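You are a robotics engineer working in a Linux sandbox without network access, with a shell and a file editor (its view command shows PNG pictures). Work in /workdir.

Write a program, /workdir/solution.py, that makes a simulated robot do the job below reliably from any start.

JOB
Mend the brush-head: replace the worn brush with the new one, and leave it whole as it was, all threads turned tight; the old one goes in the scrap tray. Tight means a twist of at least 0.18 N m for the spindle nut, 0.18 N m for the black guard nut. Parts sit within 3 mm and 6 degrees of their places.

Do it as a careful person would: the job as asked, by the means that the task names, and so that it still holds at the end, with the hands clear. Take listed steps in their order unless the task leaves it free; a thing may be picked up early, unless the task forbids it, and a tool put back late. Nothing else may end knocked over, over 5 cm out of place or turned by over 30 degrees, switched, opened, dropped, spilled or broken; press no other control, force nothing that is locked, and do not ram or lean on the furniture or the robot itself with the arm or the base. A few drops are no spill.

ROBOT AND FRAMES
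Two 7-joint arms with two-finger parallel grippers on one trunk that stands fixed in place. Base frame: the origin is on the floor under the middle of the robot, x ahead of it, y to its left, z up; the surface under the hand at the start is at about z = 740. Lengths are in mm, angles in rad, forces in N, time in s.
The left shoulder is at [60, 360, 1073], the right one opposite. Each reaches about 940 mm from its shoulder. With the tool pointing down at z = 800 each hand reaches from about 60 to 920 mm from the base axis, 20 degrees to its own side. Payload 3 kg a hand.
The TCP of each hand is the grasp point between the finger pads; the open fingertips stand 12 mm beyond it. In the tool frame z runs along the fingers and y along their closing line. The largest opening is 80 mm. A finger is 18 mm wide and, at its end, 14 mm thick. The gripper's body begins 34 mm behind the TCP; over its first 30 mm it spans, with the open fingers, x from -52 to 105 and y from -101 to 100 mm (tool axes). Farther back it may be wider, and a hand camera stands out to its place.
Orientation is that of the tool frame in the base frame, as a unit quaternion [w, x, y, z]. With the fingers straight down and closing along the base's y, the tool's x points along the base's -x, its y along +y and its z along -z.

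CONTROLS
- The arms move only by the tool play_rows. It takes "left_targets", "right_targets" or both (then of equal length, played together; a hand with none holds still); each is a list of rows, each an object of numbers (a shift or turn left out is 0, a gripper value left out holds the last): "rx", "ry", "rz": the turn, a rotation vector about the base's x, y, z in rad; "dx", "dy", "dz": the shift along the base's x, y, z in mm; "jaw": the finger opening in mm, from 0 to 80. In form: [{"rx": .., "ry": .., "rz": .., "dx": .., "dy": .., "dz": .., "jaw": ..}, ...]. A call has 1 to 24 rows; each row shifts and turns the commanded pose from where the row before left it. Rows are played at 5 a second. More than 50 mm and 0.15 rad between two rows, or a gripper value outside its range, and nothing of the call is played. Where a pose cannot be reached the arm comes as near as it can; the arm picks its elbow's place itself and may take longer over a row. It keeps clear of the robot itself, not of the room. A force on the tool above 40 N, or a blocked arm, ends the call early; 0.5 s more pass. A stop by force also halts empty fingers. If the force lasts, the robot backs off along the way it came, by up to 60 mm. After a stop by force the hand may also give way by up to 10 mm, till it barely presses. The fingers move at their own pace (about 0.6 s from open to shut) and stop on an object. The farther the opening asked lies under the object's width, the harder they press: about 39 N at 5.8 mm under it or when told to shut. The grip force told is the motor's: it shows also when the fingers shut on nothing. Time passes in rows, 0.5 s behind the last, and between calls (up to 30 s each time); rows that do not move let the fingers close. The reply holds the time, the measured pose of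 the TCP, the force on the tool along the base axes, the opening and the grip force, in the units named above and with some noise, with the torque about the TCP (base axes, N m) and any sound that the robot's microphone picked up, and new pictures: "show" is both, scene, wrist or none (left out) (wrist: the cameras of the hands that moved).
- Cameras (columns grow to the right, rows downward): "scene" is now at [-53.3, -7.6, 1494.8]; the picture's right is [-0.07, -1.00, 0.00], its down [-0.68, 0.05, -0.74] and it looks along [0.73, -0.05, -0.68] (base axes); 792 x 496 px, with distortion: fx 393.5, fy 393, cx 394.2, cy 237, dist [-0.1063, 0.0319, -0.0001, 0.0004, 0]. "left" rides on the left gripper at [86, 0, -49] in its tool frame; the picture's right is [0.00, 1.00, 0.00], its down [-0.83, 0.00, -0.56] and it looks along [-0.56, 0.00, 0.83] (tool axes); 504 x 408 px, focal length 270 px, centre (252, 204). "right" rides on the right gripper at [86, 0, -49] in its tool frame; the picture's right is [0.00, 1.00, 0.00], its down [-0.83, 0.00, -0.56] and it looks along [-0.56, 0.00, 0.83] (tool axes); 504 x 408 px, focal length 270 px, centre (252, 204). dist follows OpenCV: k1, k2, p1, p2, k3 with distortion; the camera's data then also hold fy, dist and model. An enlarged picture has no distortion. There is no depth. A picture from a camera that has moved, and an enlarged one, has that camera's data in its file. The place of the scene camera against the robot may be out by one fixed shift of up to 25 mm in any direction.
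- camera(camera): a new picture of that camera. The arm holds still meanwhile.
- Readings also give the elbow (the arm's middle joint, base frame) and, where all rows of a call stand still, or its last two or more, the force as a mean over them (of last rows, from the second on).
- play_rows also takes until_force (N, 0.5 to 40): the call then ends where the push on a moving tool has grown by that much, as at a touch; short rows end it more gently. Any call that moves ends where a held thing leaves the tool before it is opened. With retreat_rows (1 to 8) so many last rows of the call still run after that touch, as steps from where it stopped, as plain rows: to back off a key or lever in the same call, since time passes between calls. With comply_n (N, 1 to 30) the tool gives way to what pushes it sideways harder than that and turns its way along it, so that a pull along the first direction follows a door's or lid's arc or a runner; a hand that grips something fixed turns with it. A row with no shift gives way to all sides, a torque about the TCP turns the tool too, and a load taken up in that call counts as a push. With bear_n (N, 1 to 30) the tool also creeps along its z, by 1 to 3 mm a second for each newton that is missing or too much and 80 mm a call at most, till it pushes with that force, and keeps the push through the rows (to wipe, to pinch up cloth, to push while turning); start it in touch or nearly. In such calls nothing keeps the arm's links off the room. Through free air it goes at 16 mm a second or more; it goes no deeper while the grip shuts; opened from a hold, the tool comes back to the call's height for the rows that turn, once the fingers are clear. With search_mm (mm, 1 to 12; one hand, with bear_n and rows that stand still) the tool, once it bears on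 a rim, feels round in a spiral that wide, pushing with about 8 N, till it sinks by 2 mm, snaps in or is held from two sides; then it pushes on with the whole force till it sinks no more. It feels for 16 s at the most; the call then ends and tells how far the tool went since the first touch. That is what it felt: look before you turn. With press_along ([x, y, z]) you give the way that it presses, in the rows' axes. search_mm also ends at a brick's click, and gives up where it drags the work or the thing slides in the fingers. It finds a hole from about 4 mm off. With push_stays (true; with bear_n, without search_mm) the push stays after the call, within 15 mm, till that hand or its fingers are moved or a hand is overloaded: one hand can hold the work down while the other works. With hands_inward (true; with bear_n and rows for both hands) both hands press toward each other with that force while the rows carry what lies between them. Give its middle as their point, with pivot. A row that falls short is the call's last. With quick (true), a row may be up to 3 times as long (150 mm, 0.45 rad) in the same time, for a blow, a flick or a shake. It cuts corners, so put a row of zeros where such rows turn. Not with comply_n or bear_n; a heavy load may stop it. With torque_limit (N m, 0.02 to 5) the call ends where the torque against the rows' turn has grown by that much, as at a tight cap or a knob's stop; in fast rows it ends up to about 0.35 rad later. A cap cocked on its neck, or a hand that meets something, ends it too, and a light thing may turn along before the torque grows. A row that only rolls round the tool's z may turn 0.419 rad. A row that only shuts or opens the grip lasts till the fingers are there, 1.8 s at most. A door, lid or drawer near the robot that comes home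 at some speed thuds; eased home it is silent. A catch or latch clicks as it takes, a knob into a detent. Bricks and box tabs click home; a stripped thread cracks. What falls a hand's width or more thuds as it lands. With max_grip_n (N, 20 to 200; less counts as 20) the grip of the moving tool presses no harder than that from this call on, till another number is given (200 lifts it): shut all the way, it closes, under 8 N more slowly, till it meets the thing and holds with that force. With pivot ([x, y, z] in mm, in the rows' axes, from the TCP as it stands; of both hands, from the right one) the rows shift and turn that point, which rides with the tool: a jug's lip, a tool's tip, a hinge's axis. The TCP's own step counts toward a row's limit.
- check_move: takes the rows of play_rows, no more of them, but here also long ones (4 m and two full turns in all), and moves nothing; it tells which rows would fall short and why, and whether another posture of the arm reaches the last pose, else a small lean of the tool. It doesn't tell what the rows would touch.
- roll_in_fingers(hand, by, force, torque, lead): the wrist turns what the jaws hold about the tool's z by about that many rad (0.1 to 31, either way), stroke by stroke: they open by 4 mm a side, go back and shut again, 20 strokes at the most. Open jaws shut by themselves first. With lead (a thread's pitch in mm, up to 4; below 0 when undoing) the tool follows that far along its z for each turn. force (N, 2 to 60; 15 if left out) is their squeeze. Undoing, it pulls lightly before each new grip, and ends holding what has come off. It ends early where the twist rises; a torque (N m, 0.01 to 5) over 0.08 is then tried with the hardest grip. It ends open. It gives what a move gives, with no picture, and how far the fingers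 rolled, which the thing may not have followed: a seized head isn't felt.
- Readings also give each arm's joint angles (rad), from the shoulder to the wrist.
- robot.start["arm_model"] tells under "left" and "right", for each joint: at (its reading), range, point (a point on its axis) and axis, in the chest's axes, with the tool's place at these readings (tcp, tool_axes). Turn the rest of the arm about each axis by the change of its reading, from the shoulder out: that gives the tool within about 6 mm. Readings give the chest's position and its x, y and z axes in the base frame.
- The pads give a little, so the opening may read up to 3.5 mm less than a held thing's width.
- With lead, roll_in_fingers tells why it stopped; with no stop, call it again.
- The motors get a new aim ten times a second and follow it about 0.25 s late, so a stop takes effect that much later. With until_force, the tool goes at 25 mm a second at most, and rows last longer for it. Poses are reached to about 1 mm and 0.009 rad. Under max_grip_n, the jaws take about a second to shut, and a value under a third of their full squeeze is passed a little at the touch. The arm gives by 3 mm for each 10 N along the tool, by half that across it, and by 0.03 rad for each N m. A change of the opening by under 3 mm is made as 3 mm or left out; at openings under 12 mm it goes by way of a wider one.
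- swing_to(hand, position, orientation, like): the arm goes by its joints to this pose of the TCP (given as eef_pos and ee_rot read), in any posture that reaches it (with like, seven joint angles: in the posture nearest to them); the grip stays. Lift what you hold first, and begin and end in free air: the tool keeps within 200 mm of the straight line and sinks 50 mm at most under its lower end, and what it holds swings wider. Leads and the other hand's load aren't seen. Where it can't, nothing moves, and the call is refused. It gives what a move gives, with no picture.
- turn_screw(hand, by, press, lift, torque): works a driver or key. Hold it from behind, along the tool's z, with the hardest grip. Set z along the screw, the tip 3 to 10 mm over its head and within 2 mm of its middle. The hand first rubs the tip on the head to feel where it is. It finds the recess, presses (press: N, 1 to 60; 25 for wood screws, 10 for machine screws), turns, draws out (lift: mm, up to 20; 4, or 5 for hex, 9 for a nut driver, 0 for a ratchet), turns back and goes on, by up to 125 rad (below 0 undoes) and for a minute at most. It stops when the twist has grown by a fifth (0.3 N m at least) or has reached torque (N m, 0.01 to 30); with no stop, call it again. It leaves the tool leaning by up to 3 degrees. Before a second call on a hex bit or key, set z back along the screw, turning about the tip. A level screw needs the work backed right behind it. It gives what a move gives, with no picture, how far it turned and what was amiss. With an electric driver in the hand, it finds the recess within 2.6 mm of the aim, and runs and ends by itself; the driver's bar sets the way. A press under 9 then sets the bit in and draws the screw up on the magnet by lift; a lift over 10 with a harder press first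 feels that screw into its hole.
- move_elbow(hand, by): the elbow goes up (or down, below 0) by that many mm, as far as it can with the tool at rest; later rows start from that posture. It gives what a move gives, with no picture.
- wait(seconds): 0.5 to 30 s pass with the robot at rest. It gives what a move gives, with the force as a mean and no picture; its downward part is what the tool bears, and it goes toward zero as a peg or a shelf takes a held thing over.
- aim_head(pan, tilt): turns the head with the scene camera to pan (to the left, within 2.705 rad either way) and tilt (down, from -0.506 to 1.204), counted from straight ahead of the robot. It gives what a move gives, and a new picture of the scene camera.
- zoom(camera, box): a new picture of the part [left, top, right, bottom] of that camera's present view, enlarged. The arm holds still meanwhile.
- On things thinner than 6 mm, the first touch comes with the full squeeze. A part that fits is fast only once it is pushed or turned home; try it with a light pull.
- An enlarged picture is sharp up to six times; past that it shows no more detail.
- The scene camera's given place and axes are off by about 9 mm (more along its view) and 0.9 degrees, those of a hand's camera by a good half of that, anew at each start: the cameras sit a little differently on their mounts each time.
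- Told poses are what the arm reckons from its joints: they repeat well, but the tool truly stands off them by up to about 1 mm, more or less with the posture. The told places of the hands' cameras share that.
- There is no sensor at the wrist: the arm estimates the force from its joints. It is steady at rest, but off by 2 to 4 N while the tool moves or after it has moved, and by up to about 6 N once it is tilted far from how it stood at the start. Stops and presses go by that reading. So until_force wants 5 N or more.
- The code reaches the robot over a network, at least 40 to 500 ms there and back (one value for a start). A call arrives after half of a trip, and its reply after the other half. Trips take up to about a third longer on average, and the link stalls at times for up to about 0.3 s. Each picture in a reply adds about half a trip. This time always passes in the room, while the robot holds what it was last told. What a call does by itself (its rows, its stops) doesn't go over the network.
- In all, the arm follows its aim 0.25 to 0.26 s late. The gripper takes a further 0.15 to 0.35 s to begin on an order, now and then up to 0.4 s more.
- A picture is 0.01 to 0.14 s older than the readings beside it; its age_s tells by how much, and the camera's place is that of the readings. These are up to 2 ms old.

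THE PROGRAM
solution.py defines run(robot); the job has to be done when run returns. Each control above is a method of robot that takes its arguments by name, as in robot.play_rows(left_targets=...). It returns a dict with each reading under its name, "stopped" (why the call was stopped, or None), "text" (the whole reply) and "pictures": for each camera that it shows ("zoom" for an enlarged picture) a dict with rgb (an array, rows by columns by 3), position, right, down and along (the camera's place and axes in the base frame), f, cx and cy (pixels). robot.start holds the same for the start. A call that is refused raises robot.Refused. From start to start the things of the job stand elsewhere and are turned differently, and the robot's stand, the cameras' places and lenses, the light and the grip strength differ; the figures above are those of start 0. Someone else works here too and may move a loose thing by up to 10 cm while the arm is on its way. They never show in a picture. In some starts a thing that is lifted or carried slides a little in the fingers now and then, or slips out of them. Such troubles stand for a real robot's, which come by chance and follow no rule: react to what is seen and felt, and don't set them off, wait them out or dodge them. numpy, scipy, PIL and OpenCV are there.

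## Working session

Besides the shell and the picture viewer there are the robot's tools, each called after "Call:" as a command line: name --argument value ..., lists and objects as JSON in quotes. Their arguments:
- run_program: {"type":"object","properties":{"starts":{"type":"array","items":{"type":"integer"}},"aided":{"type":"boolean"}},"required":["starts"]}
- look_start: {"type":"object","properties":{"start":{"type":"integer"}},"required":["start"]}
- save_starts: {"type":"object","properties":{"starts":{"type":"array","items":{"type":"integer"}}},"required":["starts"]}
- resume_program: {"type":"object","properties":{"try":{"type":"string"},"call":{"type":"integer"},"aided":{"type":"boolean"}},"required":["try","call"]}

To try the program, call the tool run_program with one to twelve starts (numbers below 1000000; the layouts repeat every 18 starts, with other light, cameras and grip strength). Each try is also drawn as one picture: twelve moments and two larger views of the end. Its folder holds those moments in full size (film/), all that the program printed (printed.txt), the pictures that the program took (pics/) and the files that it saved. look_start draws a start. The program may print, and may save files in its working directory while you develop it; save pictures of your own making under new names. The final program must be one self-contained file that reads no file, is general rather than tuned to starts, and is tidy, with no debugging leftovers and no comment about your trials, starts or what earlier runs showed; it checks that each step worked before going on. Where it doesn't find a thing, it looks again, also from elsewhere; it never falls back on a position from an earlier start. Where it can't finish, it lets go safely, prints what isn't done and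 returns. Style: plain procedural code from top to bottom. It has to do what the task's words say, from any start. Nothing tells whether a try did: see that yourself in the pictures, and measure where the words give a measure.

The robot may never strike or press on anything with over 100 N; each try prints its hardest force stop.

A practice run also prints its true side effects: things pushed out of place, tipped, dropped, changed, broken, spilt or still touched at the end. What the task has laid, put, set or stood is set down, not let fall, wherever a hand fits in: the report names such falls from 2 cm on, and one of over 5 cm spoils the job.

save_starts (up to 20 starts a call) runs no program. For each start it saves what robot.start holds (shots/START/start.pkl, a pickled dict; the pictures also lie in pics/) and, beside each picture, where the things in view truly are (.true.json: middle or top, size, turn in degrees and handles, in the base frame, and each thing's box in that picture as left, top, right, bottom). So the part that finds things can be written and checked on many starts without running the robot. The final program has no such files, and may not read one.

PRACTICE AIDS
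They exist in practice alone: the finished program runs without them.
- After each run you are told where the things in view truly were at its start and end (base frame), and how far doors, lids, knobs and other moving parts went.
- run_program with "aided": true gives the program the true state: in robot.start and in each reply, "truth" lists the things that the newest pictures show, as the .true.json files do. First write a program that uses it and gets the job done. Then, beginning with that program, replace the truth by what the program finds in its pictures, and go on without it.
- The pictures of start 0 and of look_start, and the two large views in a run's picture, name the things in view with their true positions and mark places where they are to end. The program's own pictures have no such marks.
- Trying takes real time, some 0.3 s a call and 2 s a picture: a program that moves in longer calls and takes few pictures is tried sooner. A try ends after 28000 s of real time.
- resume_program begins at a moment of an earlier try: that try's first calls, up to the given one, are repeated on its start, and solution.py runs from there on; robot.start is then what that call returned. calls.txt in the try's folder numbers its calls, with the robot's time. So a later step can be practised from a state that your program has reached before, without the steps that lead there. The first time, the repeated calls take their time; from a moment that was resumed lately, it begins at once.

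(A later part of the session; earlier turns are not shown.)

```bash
            hand = nearer_hand(tried[-1])
            views = views_round(hand, name, tried[-1])
            fit = fit_pose(name, views, tried[-1], 0.4) if len(views) > 1 else None
            if fit: record(hand, name, views, tried[-1], fit)  #D
            if fit and fit.score > 0.36 and is_plausible(hand, name, views, fit):
                return note_pose(hand, name, fit)
    raise Setback(f"the {name} was not found")


# ---------------------------------------------------------------- choosing a grasp

def fill(boxes):
    """Points that fill boxes given as (low x, high x, low y, high y, low z, high z)."""
    grids = [np.meshgrid(*[np.linspace(low, high, int((high - low) / 9) + 2) for low, high in np.reshape(box, (3, 2))])
             for box in boxes]
    return np.vstack([np.stack(grid, -1).reshape(-1, 3) for grid in grids])


# The gripper's body, its camera and the wrist, in the tool's frame.
GRIPPER = fill([(-24, 24, -102, 102, -50, -34), (-32, 32, -104, 104, -130, -50), (-52, -24, -18, 18, -100, -40),
                (24, 105, -18, 18, -100, -36), (-52, 52, -90, 90, -260, -110)])


def obstacles(hand, name):
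    """Everything but the named part, as upright blocks (u, v, half length, half width, top, turn)."""
    head = S.head[hand]
    blocks = [(0, 0, 900, 900, 0, 0), (0, MAT_FRONT_V + 150, 360, 150, MAT_H, 0), (0, 0, 108, 58, BASE_H, 0),
              (0, 0, 6, 6, SPINDLE_H, 0), (POST_U, 0, 6, 6, POST_H, 0), (-POST_U, 0, 6, 6, POST_H, 0)]
    blocks += [(u, v, 13, 13, 24, 0) for u in (-104, 104) for v in (-54, 54)]       # the stops at the base's corners
    blocks += [(-190, 270, 220, 100, 265, 0)]                                       # the leaflet
    if S.tray is not None:
        u, v, _ = to_head(head, S.tray)
        blocks += [(u + shift, v, 3, 65, TRAY_RIM_H, 0) for shift in (-63, 63)]
        blocks += [(u, v + shift, 65, 3, TRAY_RIM_H, 0) for shift in (-63, 63)]
    for other, pose in other_parts(hand, name).items():
        u, v, top = to_head(head, pose.top)
        if other == "guard":
            turn = yaw_of(pose.axes) - head[3] + np.pi / 2
            blocks += [(u, v, 95, 24, top, turn), (u, v, 49, 24, top + 8, turn)]
        for radius, depth, _ in PARTS[other].drums:
            if radius > 20:
                blocks += [(u, v, 0.95 * radius, 0.4 * radius, top - depth, k * np.pi / 4) for k in range(4)]
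            elif depth == 0:
                blocks.append((u, v, radius, radius, top, 0))
    return blocks


def clearance(hand, name, point, axes, gap, foot):
    """How far, up to 8 mm, the open gripper stays from other things; its fingers may come down to the part's foot."""
    head = S.head[hand]
    fingers = fill([(-9, 9, gap / 2, gap / 2 + 15, -34, 12), (-9, 9, -gap / 2 - 15, -gap / 2, -34, 12)])
    points = to_head(head, point + np.vstack([fingers, GRIPPER]) @ axes.T)
    least = 8.0
    for u, v, length, width, height, turn in obstacles(hand, name):
        low = points if head[2] + height > foot + 3 else points[len(fingers):]
        low = low[low[:, 2] < height + least]
        if len(low):
            local = (low - [u, v, 0]) @ turn_z(turn)
            gaps = np.c_[np.abs(local[:, :2]) - [length, width], local[:, 2] - height]
            least = min(least, (np.linalg.norm(np.maximum(gaps, 0), axis=1) + np.minimum(gaps.max(1), 0)).min())
    return least


def finger_depth(lean):
    """How far under the TCP the fingers' lowest corners are."""
    return 12 * np.cos(lean) + 9 * abs(np.sin(lean))


def grip_point(name, top, lean):
    """Where the TCP goes to take an upright part."""
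    return top + UP * (finger_depth(lean) - PARTS[name].sink)


def wrist_allows(hand, point, yaw, lean):
    """Keeps the last joint off its ends and a slanted tool well off the line of the forearm."""
    angle = np.degrees(SIDE[hand] * (yaw - bearing(hand, point)))
    most = 162 - 0.12 * max(0, 650 - span(hand, point)) if lean > 0.1 else 180
    return -90 <= angle <= most and span(hand, point) > 250 and in_reach(hand, point, yaw, lean)


def easy_yaw(hand, lean):
    return S.head[hand][3] + SIDE[hand] * (np.pi if lean > 0.1 else np.pi / 2)


def righting(name, top, axis, lean):
    """For a part with this top and axis in the tool's frame: the lean that sets it down best, and the tilt left.

    A part let go with that tilt topples the right way up, or, if it is a nut, at least onto its side.
    """
    wanted = wrap(np.arctan2(axis[0], -axis[2]) - 0.35) + 0.35
    best = np.clip(wanted, BACKWARD, np.radians(90 if top[0] < -12 else 62))
    left = abs(wanted - best)
    return (best, left) if left < np.radians(104 if PARTS[name].radius < 20 else 73) else (lean, np.pi)


def grasps(hand, name, leans, shifts):
    """The ways in which a hand may close on a loose part as it lies, each with its merit."""
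    part, pose = PARTS[name], S.loose[name]
    axis = pose.axes[:, 2]
    foot = (pose.top - axis * part.tall / 2 + edges_of(name)[0] @ pose.axes.T)[:, 2].min()
    on_side = abs(axis[2]) < 0.6
    if on_side:
        normal = pose.axes[:, 0] * np.sign(pose.axes[2, 0])
        crown, sink = pose.top - axis * 5 + normal * part.radius, part.radius + 8
    elif axis[2] > 0:
        normal, crown, sink = axis, pose.top, part.sink
    else:
        normal, crown, sink = -axis, pose.top - axis * part.tall, np.clip(part.tall - 2, 8, 13)
    for lean, shift in product(leans, shifts if name == "guard" or axis[2] < -0.6 else [0]):
        width = part.width
        gap = part.gap + 4
        if name != "guard" and axis[2] < 0.6:
            width = 2 * np.sqrt(part.radius ** 2 - max(0, abs(shift) - 8) ** 2)
            gap = min(80, 2 * part.radius + 12)
        liked = easy_yaw(hand, lean)
        for yaw in (yaw_of(pose.axes) + np.pi * np.arange(-2, 3) if on_side or name == "guard"
                    else liked + np.radians(np.arange(-270, 271, 10))):
            _, y, z = normal @ turn_z(yaw)
            bank = np.arctan2(-y, z)
            axes = tool_axes(yaw, lean, bank)
            slant = np.arctan2(axes[:, 0] @ normal, -axes[:, 2] @ normal)
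            point = crown + normal * (finger_depth(slant) - sink) + np.cross(normal, axes[:, 1]) * shift
            if -0.6 < slant < 1.0 and wrist_allows(hand, point, yaw, lean):
                room = clearance(hand, name, point, axes, gap, foot)
                left = righting(name, (pose.top - point) @ axes, axis @ axes, lean)[1]
                failures = sum(np.linalg.norm(point - old.point) < 15 and abs(yaw - old.yaw) + abs(lean - old.lean) < 0.3
                               for old in S.failed)
                merit = (room - 5 * (left + failures) - 1.5 * abs(yaw - liked) - 2 * abs(slant) - 3 * abs(bank)
                         - abs(shift) / 50 - span(hand, point) / 300)
                yield SimpleNamespace(hand=hand, point=point, yaw=yaw, lean=lean, bank=bank, normal=normal,
                                      width=width, gap=gap, room=room, merit=merit)


def best_of(options, least_room):
    """The pose with the most merit that has room enough and that the arm can get to; None if there is none."""
    options = sorted((option for option in options if option.room > least_room), key=lambda option: -option.merit)
    for option in options[:25]:
        if can_travel(option.hand, option.point, option.yaw, option.lean, option.bank):
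            dbg("best of", len(options), [o is option for o in options].index(True), option.hand, to_head(S.head[option.hand], option.point), np.degrees([option.yaw, option.lean, option.bank]).round(), "room", round(option.room, 1), "merit", round(option.merit, 1))  #D
            return option
    dbg("none of", len(options))  #D
    return None


''')
    between(rep,"def place_in_hand(","# ------",'''def place_in_hand(hand, name, picture):
    """Where the held part's bore is against the TCP, in axes that turn with the yaw; None if not seen."""
    part, axes = PARTS[name], measured_axes(hand)
    frame = turn_z(yaw_of(axes))
    expected = tcp(hand) - grip_point(name, np.zeros(3), S.aim[hand].lean) - frame[:, 0] * POST_U * (name == "guard")
    view = corrected(dict(picture, position=tcp(hand) + axes @ S.rig[hand].centre), S.mount[hand])
    score, point = best_match(view, expected, 10, 0.4, part.rings[:2])
    dbg("in hand", name, round(float(score), 2), (sharpen(view, point, part.rings) - expected) @ frame, reading(hand, "width"), true(name), tcp(hand))  #D
    return (sharpen(view, point, part.rings) - expected) @ frame if score > 0.2 else None


def close_on(hand, name, point, width=None):
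    """Lowers the open fingers round a part and grips it."""
    if feel_to(hand, point):
        if tcp(hand)[2] > point[2] + 3 and feel_to(hand, point, 9) and tcp(hand)[2] > point[2] + 3:
            raise Setback(f"something is in the way of the {name}")
        play(hand, rows_to(hand, tcp(hand) + UP * 1.2))
    grip(hand, name, width)


def lift(hand, point):
    """Raises the held part without dragging along what it may catch on."""
    name = S.held.name
    if all(feel_to(hand, point, 10, step=5) for _ in range(3)):
        S.loose[name] = upright(tcp(hand))
        let_go(hand, S.held.width + 14)
        raise Setback(f"the {name} is caught")


def resting(floor, yaw, lean):
    """The TCP and the held part's pose when the part just rests on the floor with its middle over this point."""
    name, tool = S.held.name, tool_axes(yaw, lean)
    axes = tool @ S.held.axes
    top = floor - UP * (edges_of(name)[0] @ axes[2]).min() + axes[:, 2] * PARTS[name].tall / 2
    return top - tool @ S.held.top, SimpleNamespace(top=top, axes=axes)


def set_down(floor, yaw, lean):
    """Carries the held part to a place, lowers it until it rests there, lets go and draws the hand away."""
    hand, name = S.held.hand, S.held.name
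    point, pose = resting(floor, yaw, lean)
    askew = pose.axes[2, 2] < 0.99
    travel(hand, point + UP * (40 if askew else 20), yaw, lean)
    if not feel_to(hand, point - UP * 20):
        raise Setback(f"the {name} found nothing to rest on")
    if tcp(hand)[2] > point[2] + 3:
        feel_to(hand, point - UP * 20, 8)
    dbg("set down", name, tcp(hand) - point, true(name))  #D
    S.loose[name] = pose
    let_go(hand, S.held.width + 13)
    away = rows_to(hand, S.aim[hand].point + turn_z(yaw) @ [45.0, 0, 5.0], step=5) if lean > 1.3 else []
    move(hand, away + rows_to(hand, S.aim[hand].point + UP * 55, step=10 if askew else 25))


def park():
    """Sets the held part down in front of the head and sees how it lies.

    A part that is held askew goes to the mat's edge, over which the tool can lean farther to right it.
    """
    hand, name = S.held.hand, S.held.name
    lean, left = righting(name, S.held.top, S.held.axes[:, 2], S.aim[hand].lean)
    places = [PARTS[name].spare]
    if left > 0.1 or lean > SLANT + 0.1:
        places = [(SIDE[hand] * u, MAT_FRONT_V + max(25, 1.4 * PARTS[name].radius)) for u in (190, 250, 310)]
    options = []
    for place, turn in product(places, np.radians(np.arange(-270, 271, 10))):
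        floor, yaw = floor_under(hand, to_base(S.head[hand], (*place, 0))), easy_yaw(hand, lean) + turn
        point = resting(floor, yaw, lean)[0]
        if wrist_allows(hand, point, yaw, lean):
            room = clearance(hand, name, point, tool_axes(yaw, lean), min(80, S.held.width + 13), floor[2])
            options.append(SimpleNamespace(hand=hand, point=point, yaw=yaw, lean=lean, bank=0.0, floor=floor,
                                           room=room, merit=room - 2 * abs(turn)))
    option = best_of(options, -15)
    if option is None:
        raise Setback(f"there is no way to set the {name} down")
    set_down(option.floor, option.yaw, lean)
    if not (lies_flat(name) and spot(hand, name, 30)):
        locate(name)


def rescue(name):
    """Takes a part that lies awkwardly in whatever way is open, and parks it as nearly upright as can be."""
    leans = (0.0, np.radians(-30), BACKWARD, OUTREACH, np.radians(25), SLANT)
    grasp = best_of([grasp for hand in SIDE for grasp in grasps(hand, name, leans, PARTS[name].shifts)], -3)
    if grasp is None:
        raise Setback(f"the {name} lies where no hand can get at it")
    hand = grasp.hand
    S.failed.append(grasp)
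    travel(hand, grasp.point + grasp.normal * 30, grasp.yaw, grasp.lean, grasp.gap, grasp.bank)
    close_on(hand, name, grasp.point, grasp.width)
    dbg("rescue", name, reading(hand, "width"), round(grasp.width, 1), tcp(hand) - grasp.point, true(name))  #D
    hold(hand, name, S.loose[name])
    u, v, h = to_head(S.head[hand], grasp.point)
    lift(hand, S.aim[hand].point + UP * (max(15, 180 - h) if abs(u) < 110 and abs(v) < 70 else 15))
    S.failed.pop()
    park()


def pick(grasp, name):
    """Looks at a flat part from close by and takes it. Tells whether it still lay where it was thought to."""
    hand, yaw, lean = grasp.hand, grasp.yaw, grasp.lean
    travel(hand, grasp.point + UP * 50, yaw, lean, gap=grasp.gap + 20)
    if not spot(hand, name, 30):
        locate(name)
        return False
    pose = S.loose[name]
    point = grip_point(name, pose.top, lean)
    swing = wrap(yaw_of(pose.axes) - yaw, np.pi) if name == "guard" else 0.0
    if np.linalg.norm(point - grasp.point) > 8 or abs(swing) > 0.15:
        return False
    move(hand, [{"jaw": float(grasp.gap)}] + rows_to(hand, point + UP * 30, yaw + swing))
    close_on(hand, name, point)
    for across in yaw + SIDE[hand] * np.pi / 2 * np.array([-1, 1]) if name != "guard" and lean == 0 else ():
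        room = clearance(hand, name, point, tool_axes(across, lean), grasp.gap, pose.top[2] - PARTS[name].tall)
        if wrist_allows(hand, point, across, lean) and room > 2:        # a second grip, crosswise, centres it
            move(hand, [{"jaw": float(grasp.gap)}] + rows_to(hand, point + UP * 25)
                 + rows_to(hand, yaw=across, roll=0.4) + rows_to(hand, point + UP * 15))
            close_on(hand, name, point)
            break
    hold(hand, name, pose)
    S.held.seen = place_in_hand(hand, name, photograph(hand))
    return True


def fetch(hand, name, lean):
    """Gets a loose part into this hand with this lean; from an awkward place it is first brought to the front."""
    for _ in range(8):
        grasp = best_of(grasps(hand, name, [lean], [0]), 2) if lies_flat(name) else None
        if grasp is None:
            rescue(name)
        elif pick(grasp, name):
            return
        if name in S.seated:
            break
    raise Setback(f"the {name} could not be picked up")


''')
    between(rep,'''        image = cv2.GaussianBlur(np.log(flatten(''','''        score = score + ring''','''        strength, doubled = edges_in(flatten(view, near - UP * depth, cells + rim, cell))
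        ring = (cv2.filter2D(doubled[..., 0] / (strength + 0.04), -1, weights * np.cos(2 * angle))
                + cv2.filter2D(doubled[..., 1] / (strength + 0.04), -1, weights * np.sin(2 * angle)))
''')
    rep('''def annulus(''','''def edges_in(image):
    """The strength of the edge at each pixel, and that times the cosine and sine of its doubled direction."""
    smooth = cv2.GaussianBlur(np.log(image + 15), (0, 0), 1.0)
    gx, gy = cv2.Sobel(smooth, -1, 1, 0) / 8, cv2.Sobel(smooth, -1, 0, 1) / 8
    strength = np.sqrt((gx * gx + gy * gy).mean(2))
    return strength, np.dstack([(gx * gx - gy * gy).mean(2), (2 * gx * gy).mean(2)]) / (strength[..., None] + 1e-9)


def annulus(''')
    between(rep,"def unscrew(","def is_tight(",'''def unscrew(hand, name, lean):
    """Turns the gripped nut anticlockwise, stroke by stroke, until it is free in the fingers."""
    pitch, free = PARTS[name].thread
    first, last = stroke_ends(hand, name, lean)
    low = grip_point(name, seat(hand, name), lean)
    turns = S.seated[name] / pitch
    while turns < 14:
        start = S.aim[hand].yaw
        point = low + UP * min(free, pitch * (turns + (last - start) / (2 * np.pi)))
        play(hand, rows_to(hand, point, last, roll=0.41))
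        turns += max(0.1, (S.aim[hand].yaw - start) / (2 * np.pi))
        S.seated[name] = min(free, turns * pitch)
        if turns * pitch > free - 0.8 and comes_off(hand):
            dbg("free after", turns)  #D
            return
        regrip(hand, name, point, first)
    raise Setback(f"the {name} does not come off")


''')
    between(rep,"def screw_down(","# ------",'''def screw_down(hand, name, lean):
    """Turns the gripped nut, which rests on its thread, clockwise until it is tight."""
    pitch, free = PARTS[name].thread
    last, first = stroke_ends(hand, name, lean)
    low = np.r_[S.aim[hand].point[:2], grip_point(name, seat(hand, name), lean)[2]]
    play(hand, rows_to(hand, S.aim[hand].point - UP))
    rise, turns, tested = S.seated[name], 0.0, False
    for _ in range(50 if lean else 22):
        start = S.aim[hand].yaw
        left = max(0.0, rise - pitch * (turns + (start - last) / (2 * np.pi)))
        point = low + UP * left
        rows = rows_to(hand, point - UP * 0.7 * (turns < 1), last, roll=0.41 if left > 0.5 else 0.15)
        finished = play(hand, rows, torque_limit=TIGHT_NM)
        turns += (start - S.aim[hand].yaw) / (2 * np.pi)
        S.seated[name] = max(0.0, rise - pitch * turns)
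        if not finished:
            dbg("stop after", turns)  #D
            if is_tight(hand):
                dbg("tight after", turns)  #D
                return
            if S.aim[hand].yaw - last > 0.5 and S.reply["stopped"] is None:
                continue
        if turns > 1.2 and not tested:
            tested = True
            if comes_off(hand):
                lift_off(hand, name, lean)
                raise Setback(f"the {name} did not take the thread")
        regrip(hand, name, point, first)
    raise Setback(f"the {name} does not get tight")


''')
    between(rep,"def take_from_head(","def insert(",'''def grip_on_head(hand, name, stroke_end):
    """Grips a seated part, a nut with the wrist at one end of its stroke. Returns the tool's lean."""
    yaw, lean = work_pose(hand, name)
    over = np.r_[seat(hand, name)[:2], travel_level(hand)]
    check_head(hand, over, S.head[hand][3] if name == "guard" else yaw, lean, gap=80)
    point = grip_point(name, seat(hand, name) + UP * S.seated[name], lean)
    if PARTS[name].thread:
        yaw = stroke_ends(hand, name, lean)[stroke_end]
    travel(hand, over, yaw, lean, gap=PARTS[name].gap)
    move(hand, rows_to(hand, point + UP * 25, step=25))
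    close_on(hand, name, point)
    dbg("gripped", name, reading(hand, "width"), tcp(hand) - point, true(name))  #D
    return lean


def lift_off(hand, name, lean):
    """Draws the gripped part off its shaft."""
    aim = S.aim[hand]
    hold(hand, name, upright(aim.point - grip_point(name, np.zeros(3), lean), aim.yaw))
    lift(hand, over_shaft(hand, name, aim.point, lean))


def take_from_head(hand, name):
    lean = grip_on_head(hand, name, 0)
    if PARTS[name].thread:
        unscrew(hand, name, lean)
    lift_off(hand, name, lean)


def is_parked(name):
    if name in S.seated or not lies_flat(name):
        return False
    head, pose = S.head["right"], S.loose[name]
    square = name != "guard" or abs(wrap(yaw_of(pose.axes) - head[3] - np.pi / 2, np.pi)) < 0.25
    return square and np.linalg.norm(to_head(head, pose.top)[:2] - PARTS[name].spare) < 20


def take_off(name):
    """Brings a part from the head to the place where it waits."""
    for _ in range(6):
        if is_parked(name):
            return
        if name in S.seated:
            take_from_head(nearer_hand(seat("right", name)), name)
            park()
        else:
            rescue(name)
    raise Setback(f"the {name} could not be laid aside")


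def scrap(name):
    """Takes the part off the head and sets it down in the tray."""
    hand = nearer_hand(S.tray)
    if name in S.seated:
        take_from_head(hand, name)
    elif S.loose[name].axes[2, 2] < -0.98 and np.linalg.norm((S.loose[name].top - S.tray)[:2]) < 30:
        return
    else:
        fetch(hand, name, SLANT)
    yaw = bearing(hand, S.tray) + SIDE[hand] * np.radians(152)
    travel(hand, np.r_[S.tray[:2], travel_level(hand)] + turn_z(yaw) @ [175.0, 0, 0], yaw, SLANT)
    tray = spot_tray(look(hand), hand, S.tray)
    if tray is None:
        park()
        find_tray()
        raise Setback("the tray was not where it had been")
    S.tray = tray
    set_down(np.r_[tray[:2], S.head[hand][2] + TRAY_FLOOR_H] + turn_z(yaw) @ [5.0, 0, 0], yaw, SLANT)
    if not spot(hand, name, 20):
        locate(name)
    if name in S.seated or np.linalg.norm((S.loose[name].top - tray)[:2]) > 30:
        raise Setback(f"the {name} is not in the tray")


''')
    between(rep,"def put_on(","class Tap",'''def set_on_head(hand, name):
    """Fetches a loose part and lowers it over its shaft, a nut onto its thread. Returns the tool's lean."""
    part = PARTS[name]
    yaw, lean = work_pose(hand, name)
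    over = np.r_[seat(hand, name)[:2], travel_level(hand)]
    if name == "guard":
        check_head(hand, over, S.head[hand][3], lean, gap=80)
    fetch(hand, name, lean)
    if name == "guard":
        travel(hand, over, yaw, lean)
        picture = photograph(hand)
    else:
        picture = check_head(hand, over, yaw, lean)
    offset = place_in_hand(hand, name, picture)
    if offset is None or S.held.seen is None or np.linalg.norm(offset - S.held.seen) > 1.2:
        raise Setback(f"the {name} has shifted in the fingers")
    yaw = work_pose(hand, name)[0]
    if name == "guard":
        yaw += offset[1] / POST_U
        offset[1] = 0
    elif lean == 0:
        offset[0] = 0
    if part.thread:
        yaw = stroke_ends(hand, name, lean)[1]
    rise = part.thread[1] if part.thread else 0.0
    point = grip_point(name, seat(hand, name), lean) + UP * rise - turn_z(yaw) @ offset
    travel(hand, np.r_[point[:2], over[2]], yaw, lean)
    move(hand, rows_to(hand, over_shaft(hand, name, point, lean), step=20))
    insert(hand, name, point, 1.8 if part.thread else 2.7)
    S.held, S.seated[name] = None, rise
    return lean


def sits_home(hand, name):
    """Rises from a part that was just let go and tells whether the camera sees it down on its seat."""
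    move(hand, rows_to(hand, S.aim[hand].point + UP * 45, step=20))
    bore = seat(hand, name) - turn_z(S.aim[hand].yaw)[:, 0] * POST_U * (name == "guard")
    score, seen = best_match(look(hand), bore, 10, 0.5, PARTS[name].rings[:2])
    dbg("seated", name, round(float(score), 2), seen - bore, true(name))  #D
    if score < 0.25 or np.linalg.norm(seen - bore) > 2.5 or S.seated[name] > 1:
        del S.seated[name]
        S.loose[name] = upright(seat(hand, name))
        locate(name)
    return S.seated.get(name, np.inf) < 2


def put_on(name):
    """Sets a part in its place on the head and, if it is a nut, screws it down."""
    part = PARTS[name]
    if name in S.seated and not part.thread:
        return
    hand = nearer_hand(S.loose[name].top if name == "new brush" else seat("right", name))
    lean = grip_on_head(hand, name, 1) if name in S.seated else set_on_head(hand, name)
    if part.thread:
        screw_down(hand, name, lean)
    let_go(hand, part.gap)
    if not sits_home(hand, name):
        if name in S.seated:
            take_from_head(hand, name)
        raise Setback(f"the {name} did not go down onto its seat")


def make_safe():
    """Sets down whatever is held, lets go of whatever is gripped and takes the hands away."""
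    if S.held:
        park()
    for hand in SIDE:
        if reading(hand, "finger_force") > 5:
            let_go(hand, max(reading(hand, "width") + 8, 34))
    for hand in SIDE:
        rest(hand)


def persist(step, name):
    """Does a step; after a setback it sees what has become of the part and tries again."""
    S.name = name; dbg("=====", step.__name__, name)  #D
    for attempt in range(ATTEMPTS):
        try:
            if attempt:
                make_safe()
                if name in S.loose:
                    locate(name)
            return step(name)
        except Setback as setback:
            print(f"Setback: {setback}.")
            dbg("SETBACK", setback)  #D
            last = setback
            if sum("SETBACK" in l and ("not found" in l or "no hand" in l) for l in S.log) >= 2: break  #D
    raise last


def prepare(name):
    """Finds the head, the tray and the part that is to go in."""
    make_safe()
    first = find_head()
    for hand in (first, OTHER[first]):
        calibrate(hand)
    find_tray()
    S.loose[name] = upright(to_base(S.head["left"], (-240, -50, MAT_H)))
    locate(name)


''')
    between(rep,"class Tap","    covers = [",'''def record(hand, name, views, near, fit):  #D
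    dbg("FIT", name, round(float(fit.score), 2), to_head(S.head[hand], fit.middle).round(1), "tilt", np.degrees(np.arccos(fit.axes[2, 2])).round(), S.fits, is_plausible(hand, name, views, fit), fit.middle.round(1), true(name))  #D
    import pickle; pickle.dump(dict(hand=hand, name=name, near=near, truth=S.truth, S={k: getattr(S, k) for k in ("head", "seated", "loose", "tray")}, views=[dict(vars(v), rgb=cv2.imencode(".png", v.rgb.clip(0, 255).round().astype(np.uint8))[1]) for v in views]), open(f"fit{S.calls[0]}.pkl", "wb"))  #D
class Tap:  #D
    def __init__(s, robot): s.r = robot; s.Refused = robot.Refused; s.start = robot.start; s.last = None; s.rng = np.random.default_rng(int(robot.start['pictures']['scene']['rgb'].sum()))  #D
    def __getattr__(s, k):  #D
        def call(**kw):  #D
            S.calls[0] += 1; drop = False  #D
            if k == 'play_rows' and S.held and S.held.hand + '_targets' in kw:  #D
                rows = kw[S.held.hand + '_targets']  #D
                if s.last is not S.held: s.last = S.held; s.left = s.rng.uniform(*DROP[1:3]) if s.rng.random() < DROP[0] / (1 + sum('INJECT ' + S.held.name in l for l in S.log)) else 1e9  #D
                for i, row in enumerate(rows):  #D
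                    s.left -= np.hypot(row.get('dx', 0), row.get('dy', 0)) + DROP[3] * abs(row.get('dz', 0))  #D
                    if s.left < 0:  #D
                        rows = [dict(r) for r in rows[:i + 2]]; rows[max(i - 1, 0)]['jaw'] = float(min(80, S.held.width + 14)); kw[S.held.hand + '_targets'] = rows; drop = True; dbg('INJECT', S.held.name); break  #D
            r = getattr(s.r, k)(**kw)  #D
            if drop: r['stopped'] = 'left the tool (injected)'  #D
            if r.get('truth'): S.truth = r['truth']  #D
            if k == 'check_move' and 'every row' not in r['text']: dbg('check', r['text'][:200])  #D
            return r  #D
        return call  #D


def run(robot):
    S.calls, S.truth, S.log = [0], [], []  #D
    S.robot, S.reply = robot, robot.start
    S.robot = Tap(robot)  #D
    S.aim, S.head, S.mount, S.tint, S.rig = {}, {}, {}, {}, {}
    S.seated = {name: 0.0 for name in PARTS if name != "new brush"}
    S.loose, S.failed, S.held, S.tray = {}, [], None, None
    for hand in SIDE:
        adopt_pose(hand)
        S.mount[hand], S.tint[hand] = np.zeros(6), np.ones(3)
        camera, axes = corrected(robot.start["pictures"][hand], S.mount[hand]), measured_axes(hand)
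        S.rig[hand] = SimpleNamespace(centre=(camera.centre - tcp(hand)) @ axes, axes=axes.T @ camera.axes)
''')
    rep('''the new brush", prepare)]''','''the new brush", prepare, "new brush")]''')
    rep("    for hand, point, yaw, middle in survey_poses(to_base(S.head[\"right\"], (240, 0, 0))):","    for hand, point, yaw, middle in survey_poses(to_base(S.head[\"right\"], (240, -60, 0))):")
EOF
python /tmp/e2.py; sed -i 's|echo "STEPS = ${1:-99}" >> solution.py|echo "STEPS = ${1:-99}; DROP = ${2:-(0,0,0,0)}" >> solution.py|' build.sh; python -m pyflakes main.py 2>&1 | head; python - <<'E'
import ast,builtins
s=open('/workdir/dev/main.py').read(); t=ast.parse(s)
names={n.id for n in ast.walk(t) if isinstance(n,ast.Name) and isinstance(n.ctx,ast.Load)}
defs={n.id for n in ast.walk(t) if isinstance(n,ast.Name) and isinstance(n.ctx,ast.Store)}|{n.name for n in ast.walk(t) if isinstance(n,(ast.FunctionDef,ast.ClassDef))}|{a.arg for n in ast.walk(t) if isinstance(n,ast.arguments) for a in n.args}
print(names-defs-set(dir(builtins))); print('unused',{n.name for n in t.body if isinstance(n,ast.FunctionDef)}-names)
E
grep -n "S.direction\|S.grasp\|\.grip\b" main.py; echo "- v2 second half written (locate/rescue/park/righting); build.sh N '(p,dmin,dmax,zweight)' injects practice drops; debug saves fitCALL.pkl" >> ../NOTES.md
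```

```text
python3.13: No module named pyflakes
{'pickle', 'np', 'DROP', 'product', 'refusal', 'trouble', 'kw', 'copy', 'cv2', 'setback', 'STEPS', 'SimpleNamespace', 'Rotation', 'least_squares'}
unused {'run'}
```

```bash
cd /workdir; ls dev; wc -l dev/main.py
```

```text
build.sh
c1.py
c2.py
cal2.py
cal3.py
coarse.py
col.py
dr.py
ed.py
exp1.py
exp2.py
fit.py
geo.py
ik.py
joints.py
lib0.py
main.py
main_v1.py
main_v1b.py
mont.py
off.py
plan.py
stat.py
t1.py
vis0.py
wb.py
1485 dev/main.py
```

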